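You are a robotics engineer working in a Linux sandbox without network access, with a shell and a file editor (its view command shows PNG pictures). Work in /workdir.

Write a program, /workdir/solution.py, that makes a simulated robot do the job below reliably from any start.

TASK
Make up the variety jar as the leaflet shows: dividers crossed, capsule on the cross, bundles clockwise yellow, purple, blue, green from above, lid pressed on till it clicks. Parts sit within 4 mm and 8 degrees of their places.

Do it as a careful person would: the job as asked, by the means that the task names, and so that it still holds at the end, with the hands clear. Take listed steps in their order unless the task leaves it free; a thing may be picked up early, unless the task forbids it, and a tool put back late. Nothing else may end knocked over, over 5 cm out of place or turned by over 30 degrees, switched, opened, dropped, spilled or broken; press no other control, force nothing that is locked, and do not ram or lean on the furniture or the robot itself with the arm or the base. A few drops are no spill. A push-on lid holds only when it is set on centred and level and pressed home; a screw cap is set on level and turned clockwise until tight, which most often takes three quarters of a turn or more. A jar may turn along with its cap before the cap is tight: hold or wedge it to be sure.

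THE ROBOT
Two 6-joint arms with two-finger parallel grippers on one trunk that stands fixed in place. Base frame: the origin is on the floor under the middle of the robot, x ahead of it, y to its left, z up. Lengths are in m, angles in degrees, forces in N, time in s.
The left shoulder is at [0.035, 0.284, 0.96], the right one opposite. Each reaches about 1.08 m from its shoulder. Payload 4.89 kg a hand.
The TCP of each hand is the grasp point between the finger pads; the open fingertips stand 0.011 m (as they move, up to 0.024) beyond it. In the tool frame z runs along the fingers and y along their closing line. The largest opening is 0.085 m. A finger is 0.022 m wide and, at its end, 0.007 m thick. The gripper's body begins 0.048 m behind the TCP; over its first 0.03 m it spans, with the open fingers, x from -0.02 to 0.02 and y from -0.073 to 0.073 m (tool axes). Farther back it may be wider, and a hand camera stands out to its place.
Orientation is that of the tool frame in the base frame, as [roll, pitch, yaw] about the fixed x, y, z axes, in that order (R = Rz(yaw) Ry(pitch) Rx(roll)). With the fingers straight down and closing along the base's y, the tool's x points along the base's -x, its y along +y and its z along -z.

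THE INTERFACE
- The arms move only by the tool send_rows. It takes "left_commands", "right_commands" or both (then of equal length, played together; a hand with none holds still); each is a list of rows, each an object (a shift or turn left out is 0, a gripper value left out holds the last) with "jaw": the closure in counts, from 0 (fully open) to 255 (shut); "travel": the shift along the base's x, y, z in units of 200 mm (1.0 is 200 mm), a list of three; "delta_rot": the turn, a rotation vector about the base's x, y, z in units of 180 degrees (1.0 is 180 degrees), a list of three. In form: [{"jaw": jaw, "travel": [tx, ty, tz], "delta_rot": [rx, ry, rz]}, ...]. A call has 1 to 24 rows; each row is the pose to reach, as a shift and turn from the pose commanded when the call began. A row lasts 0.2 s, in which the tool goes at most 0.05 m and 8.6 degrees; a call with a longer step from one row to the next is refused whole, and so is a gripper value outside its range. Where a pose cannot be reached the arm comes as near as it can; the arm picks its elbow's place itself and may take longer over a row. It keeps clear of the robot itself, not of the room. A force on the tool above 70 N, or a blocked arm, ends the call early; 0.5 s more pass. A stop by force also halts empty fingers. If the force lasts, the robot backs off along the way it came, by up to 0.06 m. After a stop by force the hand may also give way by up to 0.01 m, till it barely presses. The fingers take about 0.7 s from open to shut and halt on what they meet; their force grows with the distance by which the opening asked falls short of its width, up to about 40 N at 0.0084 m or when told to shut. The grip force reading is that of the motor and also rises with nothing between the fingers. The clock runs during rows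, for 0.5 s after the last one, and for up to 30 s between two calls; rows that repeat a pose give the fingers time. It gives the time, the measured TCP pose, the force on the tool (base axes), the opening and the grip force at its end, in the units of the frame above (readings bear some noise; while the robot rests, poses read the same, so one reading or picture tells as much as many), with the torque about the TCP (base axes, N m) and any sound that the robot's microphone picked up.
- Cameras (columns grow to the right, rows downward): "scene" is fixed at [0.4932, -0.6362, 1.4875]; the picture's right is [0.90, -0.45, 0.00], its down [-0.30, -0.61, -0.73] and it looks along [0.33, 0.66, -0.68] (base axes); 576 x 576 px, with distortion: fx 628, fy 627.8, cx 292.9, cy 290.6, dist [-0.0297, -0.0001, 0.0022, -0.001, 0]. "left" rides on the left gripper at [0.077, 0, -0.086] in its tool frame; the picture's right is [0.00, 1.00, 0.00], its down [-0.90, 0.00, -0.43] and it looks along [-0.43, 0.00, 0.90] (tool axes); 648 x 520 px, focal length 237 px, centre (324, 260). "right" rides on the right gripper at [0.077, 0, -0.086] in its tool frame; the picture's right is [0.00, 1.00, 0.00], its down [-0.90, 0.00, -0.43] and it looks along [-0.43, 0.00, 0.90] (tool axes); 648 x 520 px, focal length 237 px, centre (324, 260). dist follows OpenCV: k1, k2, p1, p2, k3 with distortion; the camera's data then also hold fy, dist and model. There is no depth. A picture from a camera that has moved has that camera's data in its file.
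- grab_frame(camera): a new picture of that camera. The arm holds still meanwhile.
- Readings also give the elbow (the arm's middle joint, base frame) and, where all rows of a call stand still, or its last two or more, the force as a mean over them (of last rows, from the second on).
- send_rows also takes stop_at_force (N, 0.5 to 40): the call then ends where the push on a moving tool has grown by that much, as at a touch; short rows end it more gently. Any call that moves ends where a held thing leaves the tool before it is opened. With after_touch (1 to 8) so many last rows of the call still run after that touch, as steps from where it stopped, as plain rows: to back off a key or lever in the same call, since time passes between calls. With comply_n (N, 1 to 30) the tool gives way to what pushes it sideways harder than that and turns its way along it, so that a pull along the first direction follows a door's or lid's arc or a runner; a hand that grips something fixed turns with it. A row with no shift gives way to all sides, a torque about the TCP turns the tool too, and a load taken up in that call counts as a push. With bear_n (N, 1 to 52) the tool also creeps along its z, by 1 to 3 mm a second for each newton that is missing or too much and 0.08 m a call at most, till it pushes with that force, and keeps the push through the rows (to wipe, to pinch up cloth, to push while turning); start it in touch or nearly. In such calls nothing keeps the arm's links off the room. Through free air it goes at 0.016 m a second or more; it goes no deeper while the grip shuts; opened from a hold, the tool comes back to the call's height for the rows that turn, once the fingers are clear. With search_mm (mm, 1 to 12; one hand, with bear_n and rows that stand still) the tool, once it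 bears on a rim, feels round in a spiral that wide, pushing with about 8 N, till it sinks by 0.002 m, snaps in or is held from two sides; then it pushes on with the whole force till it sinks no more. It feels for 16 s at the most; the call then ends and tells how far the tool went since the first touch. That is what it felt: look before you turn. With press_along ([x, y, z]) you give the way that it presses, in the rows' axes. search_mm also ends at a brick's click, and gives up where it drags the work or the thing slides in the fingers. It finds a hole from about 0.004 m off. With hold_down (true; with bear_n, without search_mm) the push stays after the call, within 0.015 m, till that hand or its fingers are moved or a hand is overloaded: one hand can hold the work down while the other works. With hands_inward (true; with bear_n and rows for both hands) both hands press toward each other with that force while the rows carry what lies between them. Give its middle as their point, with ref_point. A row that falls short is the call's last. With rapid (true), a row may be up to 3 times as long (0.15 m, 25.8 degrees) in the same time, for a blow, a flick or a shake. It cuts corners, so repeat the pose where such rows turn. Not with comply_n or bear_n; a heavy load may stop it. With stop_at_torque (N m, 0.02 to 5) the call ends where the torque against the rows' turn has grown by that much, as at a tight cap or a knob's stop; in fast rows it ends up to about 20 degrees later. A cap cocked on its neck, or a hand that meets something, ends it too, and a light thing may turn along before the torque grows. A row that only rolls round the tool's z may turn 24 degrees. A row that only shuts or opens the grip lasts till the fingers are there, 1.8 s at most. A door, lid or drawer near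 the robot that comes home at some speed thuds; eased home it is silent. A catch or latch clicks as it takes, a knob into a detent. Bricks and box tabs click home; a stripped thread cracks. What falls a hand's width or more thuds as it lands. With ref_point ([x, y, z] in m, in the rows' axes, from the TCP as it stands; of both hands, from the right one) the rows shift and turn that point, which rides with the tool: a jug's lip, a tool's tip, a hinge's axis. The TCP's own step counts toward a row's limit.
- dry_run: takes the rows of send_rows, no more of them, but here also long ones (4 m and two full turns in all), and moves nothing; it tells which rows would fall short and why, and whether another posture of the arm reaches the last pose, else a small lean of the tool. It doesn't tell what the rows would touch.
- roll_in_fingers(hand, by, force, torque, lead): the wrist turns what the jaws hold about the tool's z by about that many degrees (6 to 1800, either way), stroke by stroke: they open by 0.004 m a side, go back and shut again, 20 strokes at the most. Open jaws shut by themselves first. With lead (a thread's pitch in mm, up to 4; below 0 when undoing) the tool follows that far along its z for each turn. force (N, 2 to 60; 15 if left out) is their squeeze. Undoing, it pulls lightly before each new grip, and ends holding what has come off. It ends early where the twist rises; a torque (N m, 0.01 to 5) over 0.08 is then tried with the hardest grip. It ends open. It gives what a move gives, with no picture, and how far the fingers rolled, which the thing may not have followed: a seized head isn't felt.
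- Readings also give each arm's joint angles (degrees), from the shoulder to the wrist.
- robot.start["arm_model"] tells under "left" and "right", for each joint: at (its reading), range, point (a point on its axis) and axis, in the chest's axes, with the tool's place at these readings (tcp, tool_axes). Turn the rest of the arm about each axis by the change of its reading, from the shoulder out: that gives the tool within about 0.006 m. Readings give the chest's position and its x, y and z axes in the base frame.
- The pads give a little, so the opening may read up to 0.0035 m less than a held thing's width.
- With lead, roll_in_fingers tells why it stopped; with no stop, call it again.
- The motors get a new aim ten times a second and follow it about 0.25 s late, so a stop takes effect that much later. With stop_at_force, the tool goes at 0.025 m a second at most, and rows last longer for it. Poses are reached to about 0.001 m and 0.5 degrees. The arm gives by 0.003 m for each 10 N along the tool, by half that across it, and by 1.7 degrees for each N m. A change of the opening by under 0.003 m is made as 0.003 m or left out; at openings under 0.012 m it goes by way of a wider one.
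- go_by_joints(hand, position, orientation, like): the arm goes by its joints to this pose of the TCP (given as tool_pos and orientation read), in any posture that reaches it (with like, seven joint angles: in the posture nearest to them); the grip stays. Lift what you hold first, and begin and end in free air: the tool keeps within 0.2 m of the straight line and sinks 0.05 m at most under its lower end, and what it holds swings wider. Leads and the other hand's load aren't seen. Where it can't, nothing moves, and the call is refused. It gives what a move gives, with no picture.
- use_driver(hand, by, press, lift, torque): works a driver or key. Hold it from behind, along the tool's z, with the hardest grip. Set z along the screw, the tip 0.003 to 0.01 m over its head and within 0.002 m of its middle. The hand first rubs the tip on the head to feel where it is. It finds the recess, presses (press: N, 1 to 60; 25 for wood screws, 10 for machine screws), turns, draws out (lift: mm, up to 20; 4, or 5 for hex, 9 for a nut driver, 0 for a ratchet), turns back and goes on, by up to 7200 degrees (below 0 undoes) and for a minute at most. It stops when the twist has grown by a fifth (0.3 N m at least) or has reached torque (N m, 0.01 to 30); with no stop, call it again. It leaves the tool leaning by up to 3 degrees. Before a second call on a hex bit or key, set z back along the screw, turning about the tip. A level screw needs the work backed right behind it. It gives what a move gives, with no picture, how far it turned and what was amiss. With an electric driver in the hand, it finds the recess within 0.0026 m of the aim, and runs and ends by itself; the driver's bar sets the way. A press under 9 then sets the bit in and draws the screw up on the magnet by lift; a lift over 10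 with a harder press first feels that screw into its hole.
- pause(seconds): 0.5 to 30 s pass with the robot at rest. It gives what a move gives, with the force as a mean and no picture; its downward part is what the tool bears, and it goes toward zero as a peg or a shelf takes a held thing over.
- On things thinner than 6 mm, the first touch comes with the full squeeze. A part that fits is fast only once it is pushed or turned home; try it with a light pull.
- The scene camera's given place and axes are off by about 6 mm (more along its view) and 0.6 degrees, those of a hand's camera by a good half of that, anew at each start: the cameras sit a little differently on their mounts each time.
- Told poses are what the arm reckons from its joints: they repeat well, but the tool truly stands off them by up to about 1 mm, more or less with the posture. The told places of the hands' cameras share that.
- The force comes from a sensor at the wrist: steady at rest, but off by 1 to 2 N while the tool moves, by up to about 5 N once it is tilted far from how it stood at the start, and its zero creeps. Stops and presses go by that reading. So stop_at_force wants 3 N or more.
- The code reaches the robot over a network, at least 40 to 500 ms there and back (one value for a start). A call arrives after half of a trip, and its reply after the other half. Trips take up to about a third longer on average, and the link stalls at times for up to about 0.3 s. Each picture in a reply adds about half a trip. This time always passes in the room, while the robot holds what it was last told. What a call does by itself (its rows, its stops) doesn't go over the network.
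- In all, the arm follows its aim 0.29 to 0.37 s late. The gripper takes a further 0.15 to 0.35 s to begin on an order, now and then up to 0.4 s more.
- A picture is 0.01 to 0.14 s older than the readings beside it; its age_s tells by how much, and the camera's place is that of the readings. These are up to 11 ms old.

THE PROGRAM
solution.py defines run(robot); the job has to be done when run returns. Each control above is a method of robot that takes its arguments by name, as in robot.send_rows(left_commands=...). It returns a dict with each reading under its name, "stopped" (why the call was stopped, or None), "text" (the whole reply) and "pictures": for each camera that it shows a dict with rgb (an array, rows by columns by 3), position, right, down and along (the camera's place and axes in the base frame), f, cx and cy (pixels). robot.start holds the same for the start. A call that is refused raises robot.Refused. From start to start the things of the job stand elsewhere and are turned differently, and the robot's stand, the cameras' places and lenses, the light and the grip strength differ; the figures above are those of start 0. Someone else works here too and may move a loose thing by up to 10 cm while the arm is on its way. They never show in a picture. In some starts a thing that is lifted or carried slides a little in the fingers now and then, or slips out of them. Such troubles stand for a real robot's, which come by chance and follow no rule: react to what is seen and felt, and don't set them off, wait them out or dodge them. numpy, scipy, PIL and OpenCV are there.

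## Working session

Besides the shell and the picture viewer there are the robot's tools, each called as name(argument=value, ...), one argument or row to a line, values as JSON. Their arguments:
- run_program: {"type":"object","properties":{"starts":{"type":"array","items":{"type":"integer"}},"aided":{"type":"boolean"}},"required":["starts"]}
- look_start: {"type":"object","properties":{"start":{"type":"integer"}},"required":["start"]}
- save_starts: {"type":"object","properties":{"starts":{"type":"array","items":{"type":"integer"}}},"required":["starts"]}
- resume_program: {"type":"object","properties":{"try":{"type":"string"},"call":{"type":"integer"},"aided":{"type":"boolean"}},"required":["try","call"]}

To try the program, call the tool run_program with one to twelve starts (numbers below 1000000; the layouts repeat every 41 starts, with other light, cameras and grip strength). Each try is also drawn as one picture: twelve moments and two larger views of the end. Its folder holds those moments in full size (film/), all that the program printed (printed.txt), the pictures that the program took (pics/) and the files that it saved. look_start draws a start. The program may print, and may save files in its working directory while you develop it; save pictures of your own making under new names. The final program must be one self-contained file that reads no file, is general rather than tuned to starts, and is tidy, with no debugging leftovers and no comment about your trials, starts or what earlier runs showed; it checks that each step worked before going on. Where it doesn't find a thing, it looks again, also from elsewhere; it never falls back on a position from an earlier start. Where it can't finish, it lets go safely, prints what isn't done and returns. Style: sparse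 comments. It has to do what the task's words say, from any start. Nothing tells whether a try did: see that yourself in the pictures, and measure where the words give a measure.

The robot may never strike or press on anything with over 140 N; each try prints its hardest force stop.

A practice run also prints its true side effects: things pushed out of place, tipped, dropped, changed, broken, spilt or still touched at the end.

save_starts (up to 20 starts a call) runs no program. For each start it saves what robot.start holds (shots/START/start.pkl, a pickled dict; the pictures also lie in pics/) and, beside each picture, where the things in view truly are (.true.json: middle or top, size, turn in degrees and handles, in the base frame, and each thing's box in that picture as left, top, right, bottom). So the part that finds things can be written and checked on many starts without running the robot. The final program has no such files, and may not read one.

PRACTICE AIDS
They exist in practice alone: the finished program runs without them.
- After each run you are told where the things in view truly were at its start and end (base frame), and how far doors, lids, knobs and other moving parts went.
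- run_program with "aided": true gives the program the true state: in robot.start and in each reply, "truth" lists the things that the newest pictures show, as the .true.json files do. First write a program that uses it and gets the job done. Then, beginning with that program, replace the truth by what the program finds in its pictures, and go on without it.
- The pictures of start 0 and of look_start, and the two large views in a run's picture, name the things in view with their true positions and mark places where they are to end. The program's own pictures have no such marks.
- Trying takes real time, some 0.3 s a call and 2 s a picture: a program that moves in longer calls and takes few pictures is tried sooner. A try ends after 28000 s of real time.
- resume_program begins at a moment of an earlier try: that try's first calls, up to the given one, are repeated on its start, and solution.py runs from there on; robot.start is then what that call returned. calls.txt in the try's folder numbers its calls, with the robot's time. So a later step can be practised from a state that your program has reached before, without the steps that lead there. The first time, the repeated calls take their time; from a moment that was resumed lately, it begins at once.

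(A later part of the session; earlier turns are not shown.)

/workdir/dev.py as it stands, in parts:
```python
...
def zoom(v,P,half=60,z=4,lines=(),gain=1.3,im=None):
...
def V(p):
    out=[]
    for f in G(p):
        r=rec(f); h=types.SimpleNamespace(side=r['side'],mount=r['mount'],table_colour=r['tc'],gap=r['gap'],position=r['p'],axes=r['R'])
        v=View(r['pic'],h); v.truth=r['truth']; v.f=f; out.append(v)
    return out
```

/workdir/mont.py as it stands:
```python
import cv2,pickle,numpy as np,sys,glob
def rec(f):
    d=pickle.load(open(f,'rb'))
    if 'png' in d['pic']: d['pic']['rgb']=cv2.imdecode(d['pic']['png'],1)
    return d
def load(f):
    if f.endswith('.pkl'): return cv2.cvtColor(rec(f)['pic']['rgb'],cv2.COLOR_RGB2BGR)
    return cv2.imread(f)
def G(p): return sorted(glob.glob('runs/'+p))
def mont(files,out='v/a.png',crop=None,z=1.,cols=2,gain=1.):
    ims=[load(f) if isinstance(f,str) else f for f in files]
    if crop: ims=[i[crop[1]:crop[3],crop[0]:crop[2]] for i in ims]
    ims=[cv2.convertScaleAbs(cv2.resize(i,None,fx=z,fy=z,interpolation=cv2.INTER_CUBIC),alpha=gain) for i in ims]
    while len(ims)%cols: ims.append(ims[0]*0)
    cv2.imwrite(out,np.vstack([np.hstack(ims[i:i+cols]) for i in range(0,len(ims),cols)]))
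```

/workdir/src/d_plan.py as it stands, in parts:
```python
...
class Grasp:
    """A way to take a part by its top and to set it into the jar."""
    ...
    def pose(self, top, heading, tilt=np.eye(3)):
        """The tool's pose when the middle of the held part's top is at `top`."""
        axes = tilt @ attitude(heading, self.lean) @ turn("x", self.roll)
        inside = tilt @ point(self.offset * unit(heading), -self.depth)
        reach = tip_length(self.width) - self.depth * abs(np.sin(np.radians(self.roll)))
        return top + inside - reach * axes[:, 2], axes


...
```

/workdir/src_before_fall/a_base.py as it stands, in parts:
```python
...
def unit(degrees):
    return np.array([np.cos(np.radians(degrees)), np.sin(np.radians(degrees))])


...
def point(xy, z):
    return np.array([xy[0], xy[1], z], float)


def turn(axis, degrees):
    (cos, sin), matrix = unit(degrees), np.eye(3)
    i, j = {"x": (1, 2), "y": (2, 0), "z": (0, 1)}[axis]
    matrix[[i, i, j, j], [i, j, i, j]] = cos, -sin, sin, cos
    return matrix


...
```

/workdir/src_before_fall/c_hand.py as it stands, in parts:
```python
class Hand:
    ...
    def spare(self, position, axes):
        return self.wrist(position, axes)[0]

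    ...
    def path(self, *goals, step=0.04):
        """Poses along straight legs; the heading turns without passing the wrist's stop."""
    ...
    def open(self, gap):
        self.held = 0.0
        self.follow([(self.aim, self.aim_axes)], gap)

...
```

View /workdir/v/a.png

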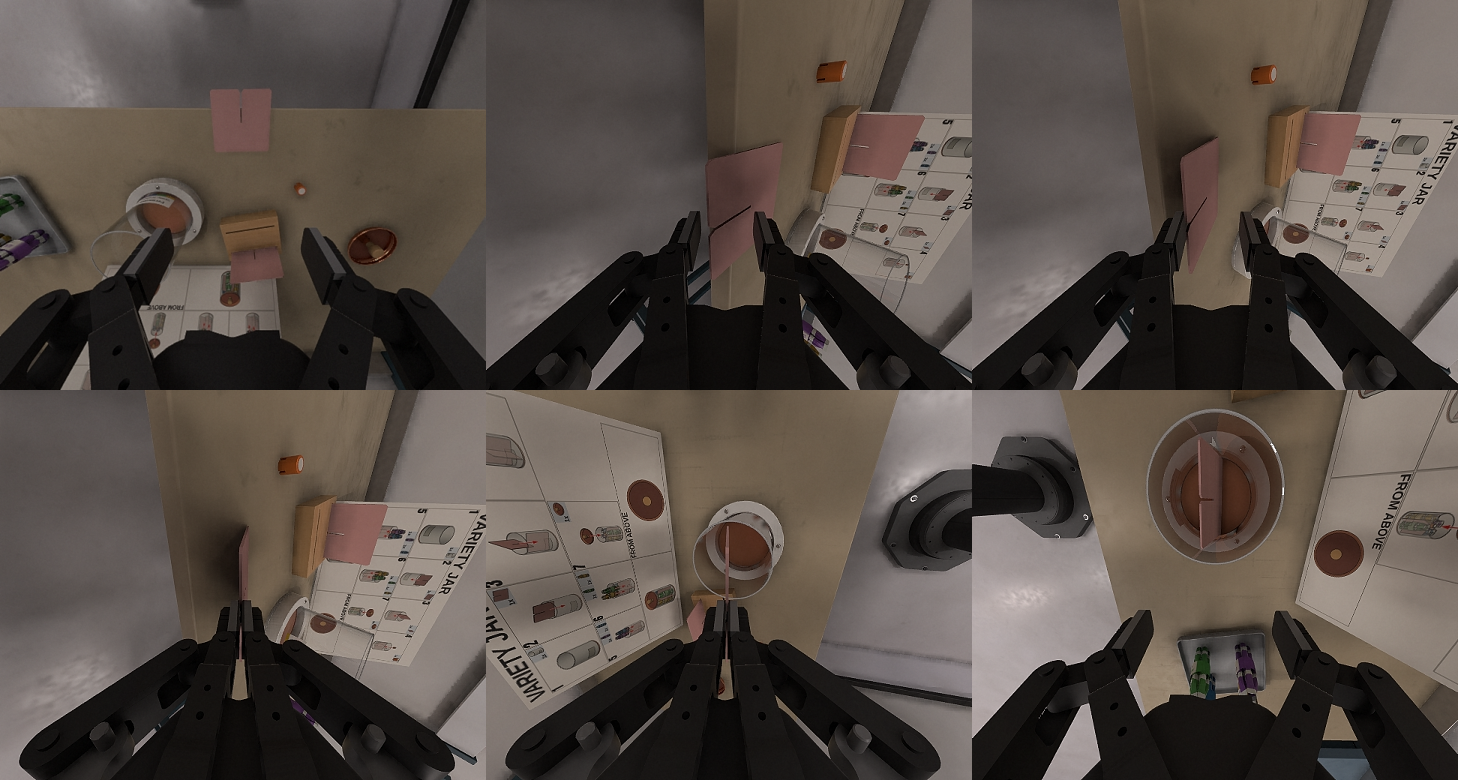

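run_program(
  starts=[130,131,133,134,135,136,137,138,139,140,141],
  aided=true,
)

```text
start 130: the program ran to its end; ended at 485 s after 227 calls; force stops 0; side effects: none; picture: runs/078_start130/film.png
truly, at the start (base frame, m): slotted divider middle [0.644, 0.191, 0.798], turned -81.0 degrees; slotted divider middle [0.703, 0.201, 0.798], turned -81.0 degrees; drying capsule middle [0.822, 0.018, 0.752], turned 58.0 degrees; small bundle middle [0.758, -0.349, 0.799], turned -137.0 degrees; small bundle middle [0.73, -0.225, 0.799], turned -125.0 degrees; small bundle middle [0.682, -0.301, 0.799], turned -113.0 degrees; small bundle middle [0.806, -0.273, 0.799], turned -101.0 degrees; knobbed copper lid middle [0.936, 0.346, 0.757], turned 93.0 degrees; divider stand middle [0.674, 0.196, 0.755], turned -81.0 degrees; bundle tray middle [0.744, -0.287, 0.748], turned -122.0 degrees; variety jar middle [0.775, -0.07, 0.817], turned -90.0 degrees
truly, at the end (base frame, m): slotted divider middle [0.649, 0.178, 0.771], turned -80.0 degrees; slotted divider middle [0.701, 0.201, 0.798], turned -81.0 degrees; drying capsule middle [0.822, 0.018, 0.752], turned 58.0 degrees; small bundle middle [0.758, -0.349, 0.799], turned -137.0 degrees; small bundle middle [0.73, -0.225, 0.799], turned -125.0 degrees; small bundle middle [0.682, -0.301, 0.799], turned -113.0 degrees; small bundle middle [0.806, -0.273, 0.799], turned -101.0 degrees; knobbed copper lid middle [0.936, 0.346, 0.757], turned 93.0 degrees; variety jar middle [0.775, -0.07, 0.817], turned -90.0 degrees; leaflet middle [1.058, 0.008, 0.873], turned -86.0 degrees; divider stand middle [0.67, 0.196, 0.755], turned -81.0 degrees; bundle tray middle [0.744, -0.287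, 0.748], turned -122.0 degrees
DROP 0.08; slot-up divider: it slipped out of the fingers
slot-up divider: no grasp reaches it
slot-up divider: it was not found
slot-up divider: it was not found
slot-up divider: no grasp reaches it
slot-up divider: no grasp reaches it
slot-up divider: no grasp reaches it
slot-up divider: no grasp reaches it
FAILED too many attempts

start 131: the program ran to its end; ended at 638 s after 353 calls; force stops 0; side effects: none; picture: runs/078_start131/film.png
truly, at the start (base frame, m): slotted divider middle [0.774, 0.302, 0.798], turned -88.0 degrees; slotted divider middle [0.834, 0.305, 0.798], turned -88.0 degrees; drying capsule middle [0.702, -0.038, 0.752], turned -155.0 degrees; small bundle middle [0.75, -0.27, 0.799], turned -98.0 degrees; small bundle middle [0.651, -0.191, 0.799], turned -86.0 degrees; small bundle middle [0.661, -0.28, 0.799], turned -74.0 degrees; small bundle middle [0.74, -0.18, 0.799], turned -62.0 degrees; knobbed copper lid middle [0.668, 0.331, 0.757], turned 90.0 degrees; variety jar middle [0.775, 0.08, 0.817], turned -90.0 degrees; divider stand middle [0.804, 0.304, 0.755], turned -88.0 degrees; bundle tray middle [0.701, -0.23, 0.748], turned -83.0 degrees
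truly, at the end (base frame, m): slotted divider middle [0.766, 0.22, 0.763], turned -15.0 degrees; slotted divider middle [0.83, 0.306, 0.798], turned -87.0 degrees; drying capsule middle [0.702, -0.038, 0.752], turned -155.0 degrees; small bundle middle [0.75, -0.27, 0.799], turned -98.0 degrees; small bundle middle [0.651, -0.191, 0.799], turned -86.0 degrees; small bundle middle [0.661, -0.28, 0.799], turned -74.0 degrees; small bundle middle [0.74, -0.18, 0.799], turned -62.0 degrees; knobbed copper lid middle [0.668, 0.331, 0.757], turned 90.0 degrees; variety jar middle [0.775, 0.08, 0.817], turned -90.0 degrees; leaflet middle [1.07, 0.17, 0.873], turned -88.0 degrees; divider stand middle [0.801, 0.304, 0.755], turned -87.0 degrees; bundle tray middle [0.701, -0.23, 0.748], turned -83.0 degrees
DROP 0.35; slot-up divider: it slipped out of the fingers
slot-up divider: it was not found
slot-up divider: it was not found
slot-up divider: it was not found
slot-up divider: it was not found
slot-up divider: it was not found
slot-up divider: it was not found
slot-up divider: it was not found
FAILED too many attempts

start 133: the program ran to its end; ended at 744 s after 359 calls; force stops 0; side effects: none; picture: runs/078_start133/film.png
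truly, at the start (base frame, m): slotted divider middle [0.839, 0.229, 0.798], turned -88.0 degrees; slotted divider middle [0.899, 0.231, 0.798], turned -88.0 degrees; drying capsule middle [0.669, 0.161, 0.752], turned -50.0 degrees; small bundle middle [0.804, -0.206, 0.799], turned -84.0 degrees; small bundle middle [0.687, -0.155, 0.799], turned -72.0 degrees; small bundle middle [0.72, -0.239, 0.799], turned -60.0 degrees; small bundle middle [0.771, -0.123, 0.799], turned -48.0 degrees; knobbed copper lid middle [0.695, 0.426, 0.757], turned -132.0 degrees; bundle tray middle [0.746, -0.181, 0.748], turned -69.0 degrees; variety jar middle [0.775, 0.08, 0.817], turned -90.0 degrees; divider stand middle [0.869, 0.23, 0.755], turned -88.0 degrees
truly, at the end (base frame, m): slotted divider middle [0.808, 0.183, 0.782], turned -25.0 degrees; slotted divider middle [0.891, 0.231, 0.798], turned -88.0 degrees; drying capsule middle [0.669, 0.161, 0.752], turned -50.0 degrees; small bundle middle [0.804, -0.206, 0.799], turned -84.0 degrees; small bundle middle [0.687, -0.155, 0.799], turned -72.0 degrees; small bundle middle [0.72, -0.239, 0.799], turned -60.0 degrees; small bundle middle [0.771, -0.123, 0.799], turned -48.0 degrees; knobbed copper lid middle [0.695, 0.426, 0.757], turned -132.0 degrees; variety jar middle [0.775, 0.08, 0.817], turned -90.0 degrees; leaflet middle [1.041, 0.164, 0.873], turned -91.0 degrees; divider stand middle [0.865, 0.23, 0.755], turned -88.0 degrees; bundle tray middle [0.746, -0.181, 0.748], turned -69.0 degrees
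DROP 0.47; slot-up divider: it slipped out of the fingers
slot-up divider: it was not found
fallen [0.797 0.163 0.85 ] 73 0.54; slide left 1.5 [-0.054  0.027] 0; slot-up divider: it was not found
slot-up divider: it was not found
fallen [0.813 0.191 0.696] 83 0.66; slot-up divider: it lies out of reach
slot-up divider: it was not found
slot-up divider: it was not found
slot-up divider: it was not found
FAILED too many attempts

start 134: the program ran to its end; ended at 256 s after 111 calls; force stops 0; side effects: none; picture: runs/078_start134/film.png
truly, at the start (base frame, m): slotted divider middle [0.812, 0.202, 0.798], turned -78.0 degrees; slotted divider middle [0.87, 0.214, 0.798], turned -78.0 degrees; drying capsule middle [0.88, -0.022, 0.752], turned 135.0 degrees; small bundle middle [0.773, -0.306, 0.799], turned -101.0 degrees; small bundle middle [0.677, -0.222, 0.799], turned -89.0 degrees; small bundle middle [0.683, -0.312, 0.799], turned -77.0 degrees; small bundle middle [0.767, -0.216, 0.799], turned -65.0 degrees; knobbed copper lid middle [0.761, 0.369, 0.757], turned 121.0 degrees; bundle tray middle [0.725, -0.264, 0.748], turned -86.0 degrees; divider stand middle [0.841, 0.208, 0.755], turned -78.0 degrees; variety jar middle [0.775, -0.02, 0.817], turned -90.0 degrees
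truly, at the end (base frame, m): slotted divider middle [0.771, -0.02, 0.799], turned 90.0 degrees; slotted divider middle [0.864, 0.213, 0.798], turned -78.0 degrees; drying capsule middle [0.88, -0.022, 0.752], turned 135.0 degrees; small bundle middle [0.773, -0.306, 0.799], turned -101.0 degrees; small bundle middle [0.677, -0.222, 0.799], turned -89.0 degrees; small bundle middle [0.683, -0.312, 0.799], turned -77.0 degrees; small bundle middle [0.767, -0.216, 0.799], turned -65.0 degrees; knobbed copper lid middle [0.761, 0.369, 0.757], turned 121.0 degrees; variety jar middle [0.775, -0.02, 0.817], turned -90.0 degrees; leaflet middle [1.072, 0.036, 0.873], turned -76.0 degrees; divider stand middle [0.839, 0.207, 0.755], turned -78.0 degrees; bundle tray middle [0.725, -0.264, 0.748], turned -86.0 degrees
DROP 0.19; slot-up divider: it slipped out of the fingers
fallen [0.735 0.132 0.74 ] -157 1.00; slide left 3.8 [-0.14  0.  ] -23; fallen [0.625 0.131 0.74 ] -162 1.00; slide left 3.8 [-0.03  0.  ] -18; fallen [0.6   0.133 0.74 ] -178 1.00; scoop left 90 0 0 0.015; PLACED slot-up divider

start 135: the program ran to its end; ended at 2164 s after 817 calls; force stops 0; side effects: none; picture: runs/078_start135/film.png
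truly, at the start (base frame, m): slotted divider middle [0.8, 0.306, 0.798], turned -109.0 degrees; slotted divider middle [0.857, 0.287, 0.798], turned -109.0 degrees; drying capsule middle [0.625, -0.041, 0.752], turned 65.0 degrees; small bundle middle [0.931, -0.342, 0.799], turned -102.0 degrees; small bundle middle [0.837, -0.257, 0.799], turned -90.0 degrees; small bundle middle [0.841, -0.347, 0.799], turned -78.0 degrees; small bundle middle [0.927, -0.252, 0.799], turned -66.0 degrees; knobbed copper lid middle [0.871, 0.468, 0.757], turned 141.0 degrees; divider stand middle [0.829, 0.297, 0.755], turned -109.0 degrees; variety jar middle [0.775, 0.03, 0.817], turned -90.0 degrees; bundle tray middle [0.884, -0.3, 0.748], turned -87.0 degrees
truly, at the end (base frame, m): slotted divider middle [0.73, 0.261, 0.758], turned -100.0 degrees; slotted divider middle [0.856, 0.291, 0.798], turned -106.0 degrees; drying capsule middle [0.625, -0.041, 0.752], turned 65.0 degrees; small bundle middle [0.931, -0.342, 0.799], turned -102.0 degrees; small bundle middle [0.837, -0.257, 0.799], turned -90.0 degrees; small bundle middle [0.841, -0.347, 0.799], turned -78.0 degrees; small bundle middle [0.927, -0.252, 0.799], turned -66.0 degrees; knobbed copper lid middle [0.871, 0.468, 0.757], turned 141.0 degrees; variety jar middle [0.775, 0.03, 0.817], turned -90.0 degrees; leaflet middle [1.05, 0.105, 0.873], turned -97.0 degrees; divider stand middle [0.831, 0.298, 0.755], turned -106.0 degrees; bundle tray middle [0.884, -0.3, 0.748], turned -87.0 degrees
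; slide left 2.9 [-0.059  0.009] 0; fallen [0.73  0.262 0.759] 169 0.95; slide left 3.0 [-0.059  0.009] 0; fallen [0.73  0.262 0.758] 169 0.94; slide left 2.9 [-0.059  0.009] 0; fallen [0.729 0.262 0.76 ] 169 0.94; slide left 3.1 [-0.06  0.  ] 0; fallen [0.729 0.261 0.758] 169 0.94; slide left 3.0 [-0.059  0.009] 0; fallen [0.729 0.262 0.758] 169 0.94; slide left 3.0 [-0.06  0.  ] 0; fallen [0.728 0.262 0.759] 169 0.94; slide left 3.1 [-0.06  0.  ] 0; fallen [0.728 0.261 0.758] 169 0.94; slide left 3.1 [-0.06  0.  ] 0; fallen [0.729 0.262 0.76 ] 169 0.94; slide left 3.1 [-0.06  0.  ] 0; fallen [0.73  0.261 0.757] 169 0.94; slide left 2.7 [-0.059  0.009] 0; slot-up divider: it cannot be picked up
fallen [0.73  0.261 0.759] 169 0.94; slide left 3.0 [-0.059  0.009] 0; fallen [0.73  0.261 0.759] 169 0.95; slide left 2.9 [-0.059  0.009] 0; fallen [0.729 0.262 0.76 ] 169 0.93; slide left 3.1 [-0.059  0.009] 0; fallen [0.729 0.261 0.76 ] 169 0.94; slide left 3.1 [-0.059  0.009] 0; fallen [0.729 0.262 0.759] 169 0.94; slide left 3.0 [-0.059  0.009] 0; fallen [0.729 0.262 0.758] 169 0.94; slide left 3.0 [-0.059  0.009] 0; fallen [0.729 0.261 0.759] 169 0.94; slide left 2.9 [-0.059  0.009] 0; fallen [0.729 0.262 0.758] 169 0.94; slide left 3.0 [-0.059  0.009] 0; fallen [0.729 0.262 0.758] 169 0.93; slide left 2.9 [-0.059  0.009] 0; fallen [0.729 0.262 0.758] 169 0.94; slide left 2.9 [-0.059  0.009] 0; fallen [0.729 0.262 0.758] 169 0.94; slide left 2.9 [-0.059  0.009] 0; fallen [0.73  0.262 0.757] 170 0.95; slide left 2.9 [-0.059  0.009] 0; slot-up divider: it cannot be picked up
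fallen [0.73  0.262 0.758] 169 0.94; slide left 2.8 [-0.059  0.009] 0; fallen [0.729 0.262 0.759] 170 0.94; slide left 3.0 [-0.059  0.009] 0; fallen [0.729 0.262 0.757] 169 0.94; slide left 3.0 [-0.059  0.009] 0; fallen [0.728 0.262 0.758] 170 0.94; slide left 3.1 [-0.06  0.  ] 0; fallen [0.729 0.262 0.759] 170 0.94; slide left 3.1 [-0.06  0.  ] 0; fallen [0.729 0.262 0.757] 169 0.95; slide left 3.1 [-0.06  0.  ] 0; fallen [0.729 0.261 0.758] 169 0.95; slide left 3.0 [-0.06  0.  ] 0; fallen [0.727 0.261 0.758] 169 0.94; slide left 3.2 [-0.06  0.  ] 0; fallen [0.729 0.261 0.759] 170 0.94; slide left 3.1 [-0.06  0.  ] 0; fallen [0.728 0.261 0.76 ] 170 0.94; slide left 3.1 [-0.06  0.  ] 0; fallen [0.73  0.261 0.759] 170 0.94; slide left 2.9 [-0.059  0.009] 0; fallen [0.731 0.261 0.757] 170 0.94; slide left 2.7 [-0.059  0.009] 0; slot-up divider: it cannot be picked up
FAILED too many attempts

start 136: the program ran to its end; ended at 546 s after 275 calls; force stops 0; side effects: none; picture: runs/078_start136/film.png
truly, at the start (base frame, m): slotted divider middle [0.652, 0.091, 0.798], turned -83.0 degrees; slotted divider middle [0.711, 0.098, 0.798], turned -83.0 degrees; drying capsule middle [0.904, -0.182, 0.752], turned -94.0 degrees; small bundle middle [0.83, -0.452, 0.799], turned -99.0 degrees; small bundle middle [0.732, -0.372, 0.799], turned -87.0 degrees; small bundle middle [0.741, -0.461, 0.799], turned -75.0 degrees; small bundle middle [0.821, -0.363, 0.799], turned -63.0 degrees; knobbed copper lid middle [0.944, 0.347, 0.757], turned -96.0 degrees; divider stand middle [0.681, 0.094, 0.755], turned -83.0 degrees; bundle tray middle [0.781, -0.412, 0.748], turned -84.0 degrees; variety jar middle [0.775, -0.07, 0.817], turned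 -90.0 degrees
truly, at the end (base frame, m): slotted divider middle [0.797, -0.063, 0.889], turned 126.0 degrees; slotted divider middle [0.706, 0.098, 0.798], turned -83.0 degrees; drying capsule middle [0.904, -0.182, 0.752], turned -94.0 degrees; small bundle middle [0.83, -0.452, 0.799], turned -99.0 degrees; small bundle middle [0.732, -0.372, 0.799], turned -87.0 degrees; small bundle middle [0.741, -0.461, 0.799], turned -75.0 degrees; small bundle middle [0.821, -0.363, 0.799], turned -63.0 degrees; knobbed copper lid middle [0.944, 0.347, 0.757], turned -96.0 degrees; variety jar middle [0.774, -0.069, 0.817], turned -92.0 degrees; leaflet middle [1.104, -0.105, 0.873], turned -103.0 degrees; divider stand middle [0.678, 0.094, 0.755], turned -83.0 degrees; bundle tray middle [0.781, -0.412, 0.748], turned -84.0 degrees
DROP 0.78; slot-up divider: it slipped out of the fingers
fallen [ 0.752 -0.058  0.89 ] -156 1.00; scoop right -90 15 0.024 0.015; slot-up divider: it does not pass the rim
fallen [ 0.795 -0.061  0.899] -141 0.99; slide right 3.6 [-0.047 -0.008] 0; fallen [ 0.795 -0.061  0.899] -141 0.99; slide right 3.6 [-0.047 -0.008] 0; slot-up divider: it was not found
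slot-up divider: a move was refused: row 6 steps farther than a row can; nothing moved
slot-up divider: a move was refused: row 6 steps farther than a row can; nothing moved
slot-up divider: a move was refused: row 6 steps farther than a row can; nothing moved
slot-up divider: a move was refused: row 6 steps farther than a row can; nothing moved
slot-up divider: a move was refused: row 6 steps farther than a row can; nothing moved
FAILED too many attempts

start 137: the program ran to its end; ended at 519 s after 243 calls; force stops 0; side effects: none; picture: runs/078_start137/film.png
truly, at the start (base frame, m): slotted divider middle [0.825, 0.218, 0.798], turned -114.0 degrees; slotted divider middle [0.88, 0.194, 0.798], turned -114.0 degrees; drying capsule middle [0.735, 0.057, 0.752], turned 149.0 degrees; small bundle middle [0.796, -0.379, 0.799], turned -119.0 degrees; small bundle middle [0.731, -0.27, 0.799], turned -107.0 degrees; small bundle middle [0.709, -0.357, 0.799], turned -95.0 degrees; small bundle middle [0.818, -0.292, 0.799], turned -83.0 degrees; knobbed copper lid middle [0.804, 0.395, 0.757], turned -125.0 degrees
truly, at the end (base frame, m): slotted divider middle [0.805, -0.014, 0.889], turned -63.0 degrees; slotted divider middle [0.874, 0.197, 0.798], turned -114.0 degrees; drying capsule middle [0.735, 0.057, 0.752], turned 149.0 degrees; small bundle middle [0.796, -0.379, 0.799], turned -119.0 degrees; small bundle middle [0.731, -0.27, 0.799], turned -107.0 degrees; small bundle middle [0.709, -0.357, 0.799], turned -95.0 degrees; small bundle middle [0.818, -0.292, 0.799], turned -83.0 degrees; knobbed copper lid middle [0.804, 0.395, 0.757], turned -125.0 degrees; variety jar middle [0.825, -0.02, 0.817], turned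 -90.0 degrees; divider stand middle [0.85, 0.207, 0.755], turned -114.0 degrees; leaflet middle [1.149, 0.033, 0.873], turned -82.0 degrees; bundle tray middle [0.764, -0.325, 0.748], turned -104.0 degrees
DROP 0.95; slot-up divider: it slipped out of the fingers
fallen [ 0.805 -0.014  0.888] -152 1.00; slot-up divider: it lies out of reach
fallen [ 0.805 -0.013  0.889] -152 1.00; slot-up divider: it lies out of reach
fallen [ 0.805 -0.013  0.889] -153 1.00; slot-up divider: it lies out of reach
fallen [ 0.805 -0.014  0.889] -152 1.00; slot-up divider: it lies out of reach
fallen [ 0.805 -0.014  0.889] -152 1.00; slot-up divider: it lies out of reach
fallen [ 0.805 -0.013  0.89 ] -153 1.00; slot-up divider: it lies out of reach
fallen [ 0.805 -0.014  0.889] -152 1.00; slot-up divider: it lies out of reach
FAILED too many attempts

start 138: the program ran to its end; ended at 1245 s after 492 calls; force stops 0; side effects: none; picture: runs/078_start138/film.png
truly, at the start (base frame, m): slotted divider middle [0.861, 0.347, 0.798], turned -107.0 degrees; slotted divider middle [0.918, 0.33, 0.798], turned -107.0 degrees; drying capsule middle [0.79, 0.291, 0.752], turned -118.0 degrees; small bundle middle [0.859, -0.254, 0.799], turned -108.0 degrees; small bundle middle [0.773, -0.159, 0.799], turned -96.0 degrees; small bundle middle [0.769, -0.249, 0.799], turned -84.0 degrees; small bundle middle [0.863, -0.164, 0.799], turned -72.0 degrees; knobbed copper lid middle [0.827, 0.658, 0.757], turned 15.0 degrees
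truly, at the end (base frame, m): slotted divider middle [0.618, 0.389, 0.741], turned 52.0 degrees; slotted divider middle [0.912, 0.332, 0.798], turned -106.0 degrees; drying capsule middle [0.763, 0.286, 0.752], turned -112.0 degrees; small bundle middle [0.859, -0.254, 0.799], turned -108.0 degrees; small bundle middle [0.773, -0.159, 0.799], turned -96.0 degrees; small bundle middle [0.769, -0.249, 0.799], turned -84.0 degrees; small bundle middle [0.863, -0.164, 0.799], turned -72.0 degrees; variety jar middle [0.775, 0.13, 0.817], turned -90.0 degrees; leaflet middle [1.087, 0.068, 0.873], turned -88.0 degrees; divider stand middle [0.888, 0.339, 0.755], turned -106.0 degrees; bundle tray middle [0.816, -0.207, 0.748], turned -93.0 degrees
DROP 0.62; slot-up divider: it slipped out of the fingers
fallen [0.813 0.349 0.763] 89 0.94; slide left 2.1 [-0.056  0.021] 0; fallen [0.811 0.35  0.764] 89 0.94; slide left 2.5 [-0.056  0.021] 0; fallen [0.811 0.35  0.761] 89 0.94; slide left 2.5 [-0.056  0.021] 0; fallen [0.81  0.351 0.762] 88 0.94; slide left 2.6 [-0.056  0.021] 0; fallen [0.808 0.352 0.761] 88 0.94; slide left 3.0 [-0.056  0.021] 0; fallen [0.808 0.352 0.761] 88 0.94; slide left 3.1 [-0.056  0.021] 0; fallen [0.807 0.352 0.76 ] 88 0.95; slide left 3.1 [-0.056  0.021] 0; fallen [0.807 0.353 0.761] 88 0.95; slide left 3.3 [-0.056  0.021] 0; fallen [0.806 0.353 0.76 ] 88 0.94; slide left 3.3 [-0.056  0.021] 0; fallen [0.805 0.353 0.76 ] 87 0.95; slide left 3.5 [-0.056  0.021] 0; fallen [0.804 0.354 0.76 ] 87 0.94; slide left 3.7 [-0.056  0.021] 0; fallen [0.804 0.354 0.76 ] 87 0.94; slide left 3.8 [-0.056  0.022] 0; slot-up divider: it cannot be picked up
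fallen [0.803 0.354 0.761] 87 0.95; slide left 3.8 [-0.056  0.022] 0; fallen [0.802 0.355 0.762] 86 0.94; slide left 3.8 [-0.056  0.022] 0; fallen [0.801 0.356 0.761] 86 0.94; slide left 3.8 [-0.056  0.022] 0; fallen [0.799 0.357 0.761] 86 0.95; slide left 3.8 [-0.056  0.022] 0; fallen [0.797 0.358 0.76 ] 85 0.95; slide left 3.8 [-0.058  0.017] 0; fallen [0.796 0.359 0.76 ] 85 0.95; slide left 3.8 [-0.057  0.017] 0; fallen [0.794 0.36  0.76 ] 85 0.94; slide left 3.8 [-0.057  0.017] 0; fallen [0.792 0.36  0.759] 84 0.95; slide left 3.8 [-0.057  0.018] 0; fallen [0.79  0.362 0.759] 84 0.95; slide left 3.8 [-0.059  0.012] 0; fallen [0.788 0.362 0.759] 83 0.95; slide left 3.8 [-0.057  0.018] 0; fallen [0.786 0.363 0.758] 83 0.95; slide left 3.8 [-0.057  0.018] 0; fallen [0.744 0.375 0.739] 80 1.00; slide left 3.9 [-0.149  0.   ] 75; slot-up divider: it cannot be picked up
slot-up divider: it was not found
slot-up divider: it was not found
slot-up divider: it was not found
slot-up divider: it was not found
slot-up divider: it was not found
FAILED too many attempts

start 139: the program ran to its end; ended at 660 s after 286 calls; force stops 0; side effects: none; picture: runs/078_start139/film.png
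truly, at the start (base frame, m): slotted divider middle [0.719, 0.214, 0.798], turned -68.0 degrees; slotted divider middle [0.775, 0.236, 0.798], turned -68.0 degrees; drying capsule middle [0.711, 0.066, 0.752], turned 142.0 degrees; small bundle middle [0.829, -0.332, 0.799], turned -102.0 degrees; small bundle middle [0.735, -0.247, 0.799], turned -90.0 degrees; small bundle middle [0.739, -0.337, 0.799], turned -78.0 degrees; small bundle middle [0.825, -0.243, 0.799], turned -66.0 degrees; knobbed copper lid middle [0.775, 0.549, 0.757], turned -171.0 degrees; divider stand middle [0.747, 0.225, 0.755], turned -68.0 degrees; bundle tray middle [0.782, -0.29, 0.748], turned -87.0 degrees; variety jar middle [0.825, 0.08, 0.817], turned -90.0 degrees
truly, at the end (base frame, m): slotted divider middle [0.808, 0.083, 0.889], turned 103.0 degrees; slotted divider middle [0.768, 0.233, 0.798], turned -68.0 degrees; drying capsule middle [0.711, 0.066, 0.752], turned 142.0 degrees; small bundle middle [0.829, -0.332, 0.799], turned -102.0 degrees; small bundle middle [0.735, -0.247, 0.799], turned -90.0 degrees; small bundle middle [0.739, -0.337, 0.799], turned -78.0 degrees; small bundle middle [0.825, -0.243, 0.799], turned -66.0 degrees; knobbed copper lid middle [0.775, 0.549, 0.757], turned -171.0 degrees; variety jar middle [0.827, 0.079, 0.817], turned -90.0 degrees; leaflet middle [1.05, 0.098, 0.873], turned -87.0 degrees; divider stand middle [0.744, 0.224, 0.755], turned -68.0 degrees
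DROP 0.85; slot-up divider: it slipped out of the fingers
fallen [0.804 0.09  0.891] -149 1.00; slide left 1.6 [-0.006 -0.01 ] -31; fallen [0.799 0.08  0.89 ] -179 1.00; scoop left 90 0 0 0.015; slot-up divider: it sticks in the jar
fallen [0.809 0.083 0.89 ] -167 1.00; slot-up divider: it lies out of reach
fallen [0.808 0.083 0.889] -167 1.00; slot-up divider: it lies out of reach
fallen [0.809 0.083 0.889] -167 1.00; slot-up divider: it lies out of reach
fallen [0.808 0.083 0.89 ] -167 1.00; slot-up divider: it lies out of reach
fallen [0.808 0.083 0.89 ] -167 1.00; slot-up divider: it lies out of reach
fallen [0.808 0.083 0.89 ] -167 1.00; slot-up divider: it lies out of reach
FAILED too many attempts

start 140: the program ran to its end; ended at 1326 s after 472 calls; force stops 0; side effects: none; picture: runs/078_start140/film.png
truly, at the start (base frame, m): slotted divider middle [0.778, 0.075, 0.798], turned -92.0 degrees; slotted divider middle [0.837, 0.073, 0.798], turned -92.0 degrees; drying capsule middle [0.787, 0.348, 0.752], turned -66.0 degrees; small bundle middle [0.842, -0.439, 0.799], turned -102.0 degrees; small bundle middle [0.748, -0.354, 0.799], turned -90.0 degrees; small bundle middle [0.752, -0.444, 0.799], turned -78.0 degrees; small bundle middle [0.838, -0.349, 0.799], turned -66.0 degrees; knobbed copper lid middle [0.674, 0.243, 0.757], turned 177.0 degrees; divider stand middle [0.807, 0.074, 0.755], turned -92.0 degrees; variety jar middle [0.775, -0.07, 0.817], turned -90.0 degrees
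truly, at the end (base frame, m): slotted divider middle [0.771, -0.07, 0.799], turned 89.0 degrees; slotted divider middle [0.832, 0.073, 0.798], turned -92.0 degrees; drying capsule middle [0.787, 0.348, 0.752], turned -66.0 degrees; small bundle middle [0.842, -0.439, 0.799], turned -102.0 degrees; small bundle middle [0.748, -0.354, 0.799], turned -90.0 degrees; small bundle middle [0.752, -0.444, 0.799], turned -78.0 degrees; small bundle middle [0.838, -0.349, 0.799], turned -66.0 degrees; knobbed copper lid middle [0.674, 0.243, 0.757], turned 177.0 degrees; variety jar middle [0.775, -0.07, 0.817], turned -90.0 degrees; divider stand middle [0.806, 0.074, 0.755], turned -92.0 degrees; leaflet middle [1.044, -0.005, 0.873], turned -79.0 degrees; bundle tray middle [0.795, -0.396, 0.748], turned -87.0 degrees
 0; fallen [0.71  0.056 0.761] 178 0.93; slide left 3.8 [-0.06  0.  ] 0; fallen [0.709 0.055 0.762] 178 0.92; slide left 3.8 [-0.06  0.  ] 0; fallen [0.709 0.056 0.762] 178 0.93; slide left 3.8 [-0.06  0.  ] 0; slot-up divider: it cannot be picked up
fallen [0.711 0.056 0.76 ] 178 0.95; slide left 3.8 [-0.06  0.  ] 0; fallen [0.709 0.056 0.762] 178 0.93; slide left 3.8 [-0.06  0.  ] 0; fallen [0.709 0.056 0.762] 178 0.93; slide left 3.8 [-0.06  0.  ] 0; fallen [0.709 0.056 0.762] 178 0.93; slide left 3.8 [-0.06  0.  ] 0; fallen [0.709 0.056 0.76 ] 178 0.93; slide left 3.8 [-0.06  0.  ] 0; fallen [0.708 0.055 0.763] 178 0.93; slide left 3.8 [-0.06  0.  ] 0; fallen [0.708 0.056 0.762] 178 0.93; slide left 3.8 [-0.06  0.  ] 0; fallen [0.708 0.055 0.762] 178 0.92; slide left 3.8 [-0.06  0.  ] 0; fallen [0.708 0.055 0.762] 178 0.93; slide left 3.8 [-0.06  0.  ] 0; fallen [0.708 0.055 0.762] 178 0.93; slide left 3.8 [-0.06  0.  ] 0; fallen [0.708 0.055 0.76 ] 178 0.93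; slide left 3.8 [-0.06  0.  ] 0; fallen [0.707 0.055 0.762] 178 0.93; slide left 3.8 [-0.06  0.  ] 0; slot-up divider: it cannot be picked up
fallen [0.708 0.055 0.76 ] 178 0.94; slide left 3.8 [-0.06  0.  ] 0; fallen [0.707 0.055 0.761] 178 0.94; slide left 3.8 [-0.06  0.  ] 0; fallen [0.707 0.055 0.762] 178 0.93; slide left 3.8 [-0.06  0.  ] 0; fallen [0.707 0.055 0.762] 178 0.93; slide left 3.8 [-0.06  0.  ] 0; fallen [0.706 0.055 0.762] 178 0.93; slide left 3.8 [-0.06  0.  ] 0; fallen [0.706 0.055 0.764] 178 0.92; slide left 3.8 [-0.06  0.  ] 0; fallen [0.706 0.055 0.762] 178 0.93; slide left 3.8 [-0.06  0.  ] 0; fallen [0.706 0.055 0.761] 178 0.93; slide left 3.8 [-0.06  0.  ] 0; fallen [0.705 0.055 0.763] 178 0.92; slide left 3.8 [-0.06  0.  ] 0; fallen [0.705 0.055 0.762] 178 0.92; slide left 3.8 [-0.06  0.  ] 0; fallen [0.705 0.055 0.763] 178 0.93; slide left 3.8 [-0.06  0.  ] 0; fallen [0.687 0.056 0.74 ] 179 1.00; slide left 3.1 [-0.092  0.   ] 1;    ! left stopped in row 2 (left hand): the held thing left the tool; the commanded pose is now the measured one [0.595 0.056 0.768] 0.0853 t 1084.4
slot-up divider: it slipped out of the fingers
fallen [0.616 0.06  0.741] -176 1.00; slide left 3.8 [-0.021  0.   ] -4;    ! left stopped in row 2 (left hand): the held thing left the tool; the commanded pose is now the measured one [0.596 0.06  0.767] 0.0853 t 1192.2
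slot-up divider: it slipped out of the fingers
fallen [0.6   0.062 0.742] -180 1.00; scoop left 90 0 0 0.015; PLACED slot-up divider

start 141: the program ran to its end; ended at 797 s after 354 calls; force stops 0; side effects: none; picture: runs/078_start141/film.png
truly, at the start (base frame, m): slotted divider middle [0.832, 0.222, 0.798], turned -52.0 degrees; slotted divider middle [0.879, 0.258, 0.798], turned -52.0 degrees; drying capsule middle [0.689, 0.141, 0.752], turned 50.0 degrees; small bundle middle [0.869, -0.319, 0.799], turned -105.0 degrees; small bundle middle [0.778, -0.23, 0.799], turned -93.0 degrees; small bundle middle [0.779, -0.32, 0.799], turned -81.0 degrees; small bundle middle [0.868, -0.229, 0.799], turned -69.0 degrees; knobbed copper lid middle [0.903, 0.538, 0.757], turned -112.0 degrees; variety jar middle [0.825, 0.08, 0.817], turned -90.0 degrees; bundle tray middle [0.824, -0.275, 0.748], turned -90.0 degrees; divider stand middle [0.855, 0.24, 0.755], turned -52.0 degrees
truly, at the end (base frame, m): slotted divider middle [0.822, 0.138, 0.82], turned 16.0 degrees; slotted divider middle [0.875, 0.255, 0.798], turned -53.0 degrees; drying capsule middle [0.689, 0.141, 0.752], turned 50.0 degrees; small bundle middle [0.869, -0.319, 0.799], turned -105.0 degrees; small bundle middle [0.778, -0.23, 0.799], turned -93.0 degrees; small bundle middle [0.779, -0.32, 0.799], turned -81.0 degrees; small bundle middle [0.868, -0.229, 0.799], turned -69.0 degrees; knobbed copper lid middle [0.903, 0.538, 0.757], turned -112.0 degrees; variety jar middle [0.825, 0.08, 0.817], turned -90.0 degrees; divider stand middle [0.853, 0.238, 0.755], turned -53.0 degrees; leaflet middle [1.119, 0.062, 0.873], turned -100.0 degrees
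DROP 0.53; slot-up divider: it slipped out of the fingers
slot-up divider: it was not found
slot-up divider: it was not found
slot-up divider: it was not found
slot-up divider: it was not found
slot-up divider: it was not found
slot-up divider: it was not found
slot-up divider: it was not found
FAILED too many attempts
```

```bash
cd /workdir && python3 - <<'EOF'
import sys; sys.path.insert(0,'/workdir')
from dev import *
ims=[]
for s,ks in ((130,[0]),(131,[0,3]),(133,[0,3]),(141,[0,1,3]),(138,[-9,-6]),(136,[-1])):
    vs=G(f'078_start{s}/*fallen*')
    for k in ks:
        v=V(vs[k][5:])[0]
        c=[t for t in v.truth if 'slotted' in t['name'] and t['tilt']<170]
        c=c[0] if c else dict(centre=[0.618,0.389,0.741],tilt=0)
        print(s,k,c['centre'],c['tilt'],v.eye)
        ims.append(zoom(v,np.array(c['centre']),half=120,z=1.5) if 0 else cv2.resize(zoom(v,np.array(c['centre']),half=120,z=2),(360,360)))
mont(ims,cols=4)
EOF
```

```text
130 0 [0.649, 0.178, 0.771] 90 [0.64 0.09 1.08]
131 0 [0.766, 0.22, 0.763] 64 [0.73 0.19 1.07]
131 3 [0.766, 0.22, 0.763] 64 [0.64 0.19 1.07]
133 0 [0.808, 0.183, 0.782] 40 [0.76 0.16 1.08]
133 3 [0.808, 0.183, 0.782] 40 [0.67 0.16 1.08]
141 0 [0.822, 0.138, 0.82] 0 [0.78 0.16 1.08]
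141 1 [0.822, 0.138, 0.82] 0 [0.76 0.08 1.08]
141 3 [0.822, 0.138, 0.82] 0 [0.69 0.16 1.08]
138 -9 [0.618, 0.389, 0.741] 90 [0.77 0.23 1.08]
138 -6 [0.618, 0.389, 0.741] 90 [0.68 0.23 1.08]
136 -1 [0.797, -0.063, 0.889] 90 [0.7  0.09 1.08]
```

View /workdir/v/a.png

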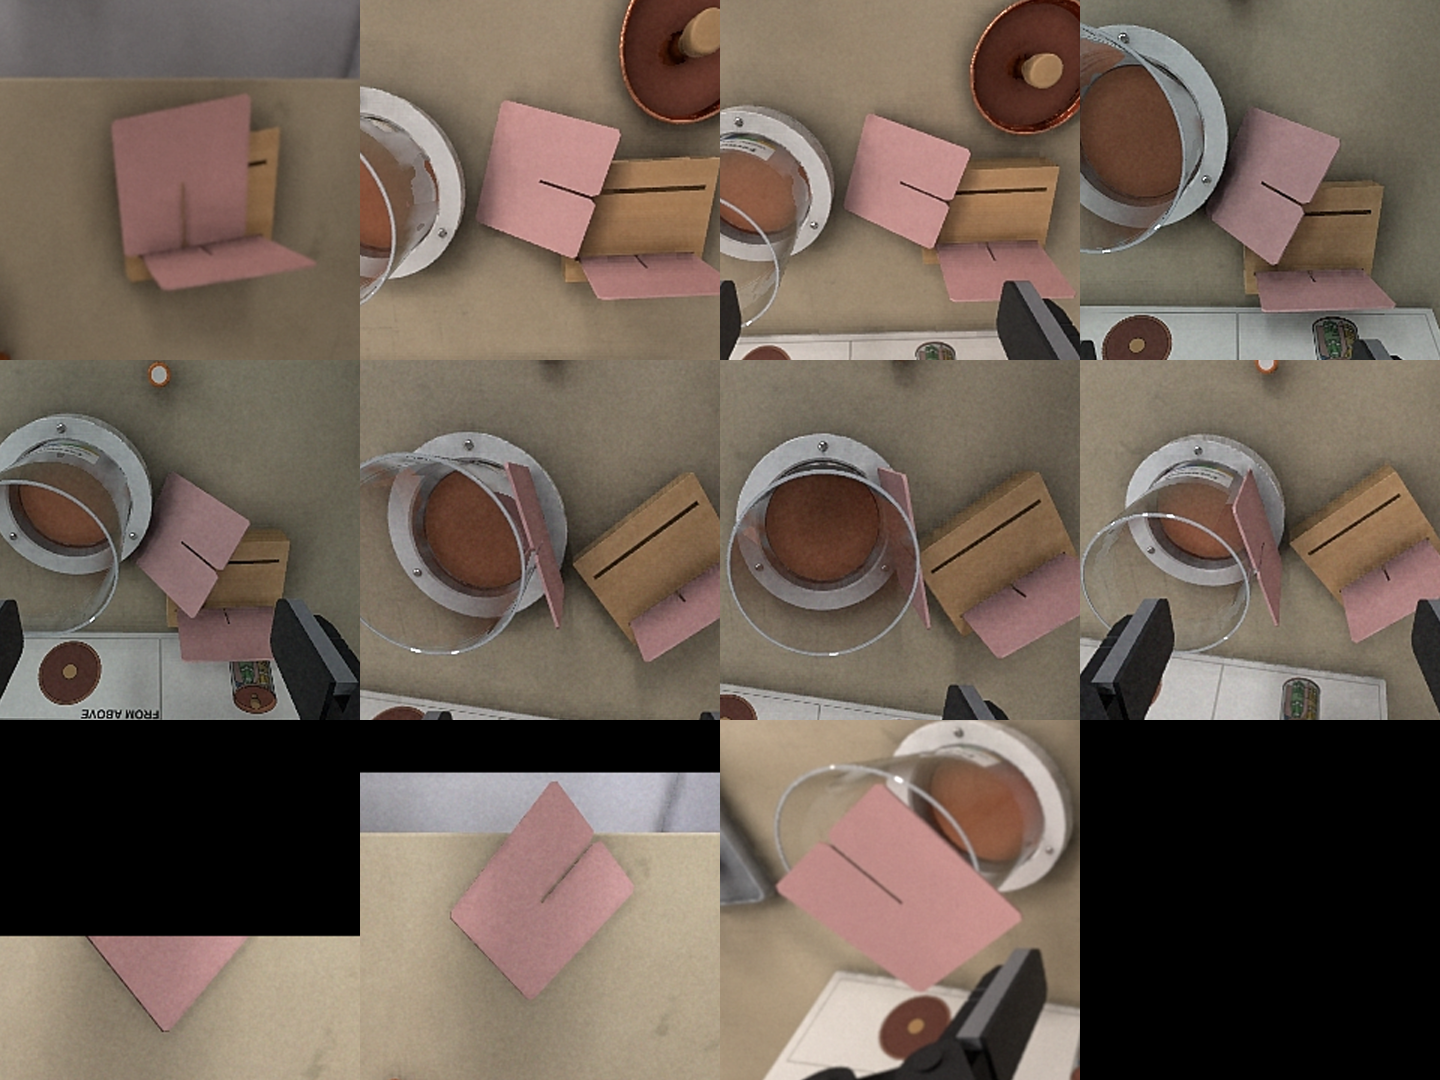

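```bash
cd /workdir && python3 - <<'EOF'
import sys; sys.path.insert(0,'/workdir')
from dev import *
fs=[]
for s in (136,139):
    f=G(f'078_start{s}/*scoop*')+G(f'078_start{s}/*over*')[-1:]
    fs+=f
    for k in f:
        r=rec(k); print(s,[(t['centre'],t['tilt'],t['yaw'],t['foot_top_z']) for t in r['truth'] if 'slotted' in t['name'] and t['centre'][2]>0.85],np.round(r['p'],3),r['gap'])
mont(fs,cols=4,crop=(144,100,504,420))
EOF
```

```text
136 [([0.751, -0.059, 0.889], 90, 113.0, [0.888, 0.89])] [ 0.7  -0.06  0.91] 0.04
136 [([0.759, -0.059, 0.902], 62, 100.0, [0.852, 0.952])] [ 0.71 -0.06  0.96] 0.04
136 [([0.777, -0.068, 0.912], 53, 125.0, [0.867, 0.956])] [ 0.71 -0.06  0.96] 0.0024
136 [([0.766, -0.089, 0.949], 21, 93.0, [0.887, 1.012])] [ 0.75 -0.05  1.02] 0.002
139 [([0.799, 0.08, 0.889], 90, 91.0, [0.888, 0.89])] [0.75 0.08 0.91] 0.0405
139 [([0.808, 0.08, 0.904], 53, 81.0, [0.854, 0.955])] [0.77 0.08 0.96] 0.0405
139 [([0.819, 0.079, 0.915], 52, 101.0, [0.877, 0.954])] [0.77 0.08 0.96] 0.0021
139 [([0.816, 0.081, 0.951], 16, -92.0, [0.893, 1.01])] [0.8  0.08 1.02] 0.0021
```

View /workdir/v/a.png

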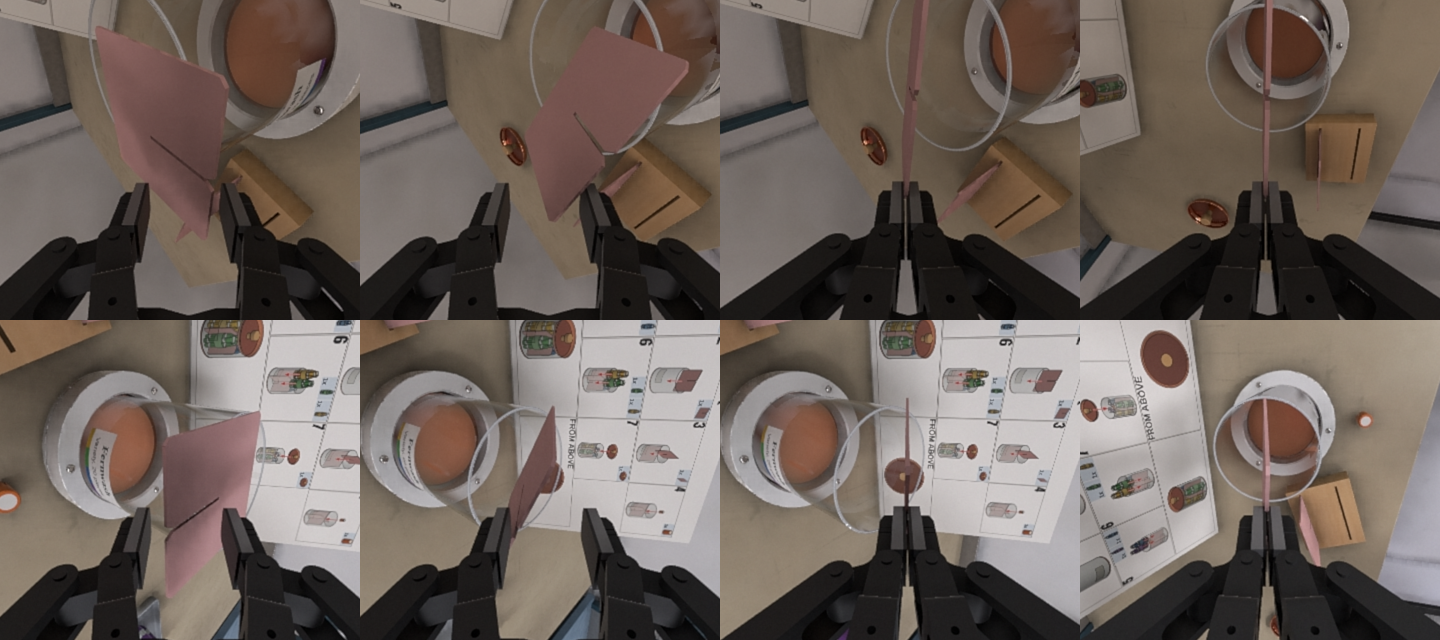

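```bash
cd /workdir && cat > /tmp/r.py <<'EOF'
import sys; sys.path.insert(0,'/workdir')
from dev import *
st=pickle.load(open('shots/0/start.pkl','rb'))
R=types.SimpleNamespace(start=st)
H=[Hand(R,s) for s in ('left','right')]
for jar in ((0.775,-0.07),(0.775,0.13),(0.875,-0.07),(0.875,0.13),(0.825,0.03)):
  for slope in (0,10,20):
    row=[]
    for b in range(90,271,15):
        tilt=turn('z',b)@turn('y',90-slope); s=''
        for h in H:
            ok=False
            for hd in (-90,90):
                g=Grasp(h,0,0,0,0.015,0.002)
                p,r=g.pose(point(np.array(jar)+0.077*unit(b),0.889),hd,tilt)
                ok|=min(h.spare(q,r) for q in (p,p-0.04*r[:,2],point(p,1.0)))>0.006
            s+=h.side[0] if ok else '.'
        row.append(s)
    print(jar,slope,' '.join(row))
EOF
python3 /tmp/r.py
```

```text
(0.775, -0.07) 0 l. l. l. lr lr lr lr lr lr .r .r .r .r
(0.775, -0.07) 10 l. l. lr lr lr lr lr lr lr lr .r .r .r
(0.775, -0.07) 20 l. l. lr lr lr lr lr lr lr lr .r .r .r
(0.775, 0.13) 0 l. l. l. l. .. .r lr lr lr lr lr .r .r
(0.775, 0.13) 10 l. l. l. l. lr lr lr lr lr lr lr .r .r
(0.775, 0.13) 20 l. l. l. l. lr lr lr lr lr lr lr .r .r
(0.875, -0.07) 0 .. l. l. l. lr lr lr lr .r .r .r .r ..
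(0.875, -0.07) 10 l. l. l. lr lr lr lr lr lr .r .r .r .r
(0.875, -0.07) 20 l. l. l. lr lr lr lr lr lr .r .r .r .r
(0.875, 0.13) 0 .. l. l. l. l. l. lr lr lr lr .r .r ..
(0.875, 0.13) 10 l. l. l. l. l. lr lr lr lr lr lr .r .r
(0.875, 0.13) 20 l. l. l. l. lr lr lr lr lr lr lr .r .r
(0.825, 0.03) 0 l. l. l. l. lr lr lr lr lr .r .r .r .r
(0.825, 0.03) 10 l. l. l. lr lr lr lr lr lr lr .r .r .r
(0.825, 0.03) 20 l. l. l. lr lr lr lr lr lr lr .r .r .r
```

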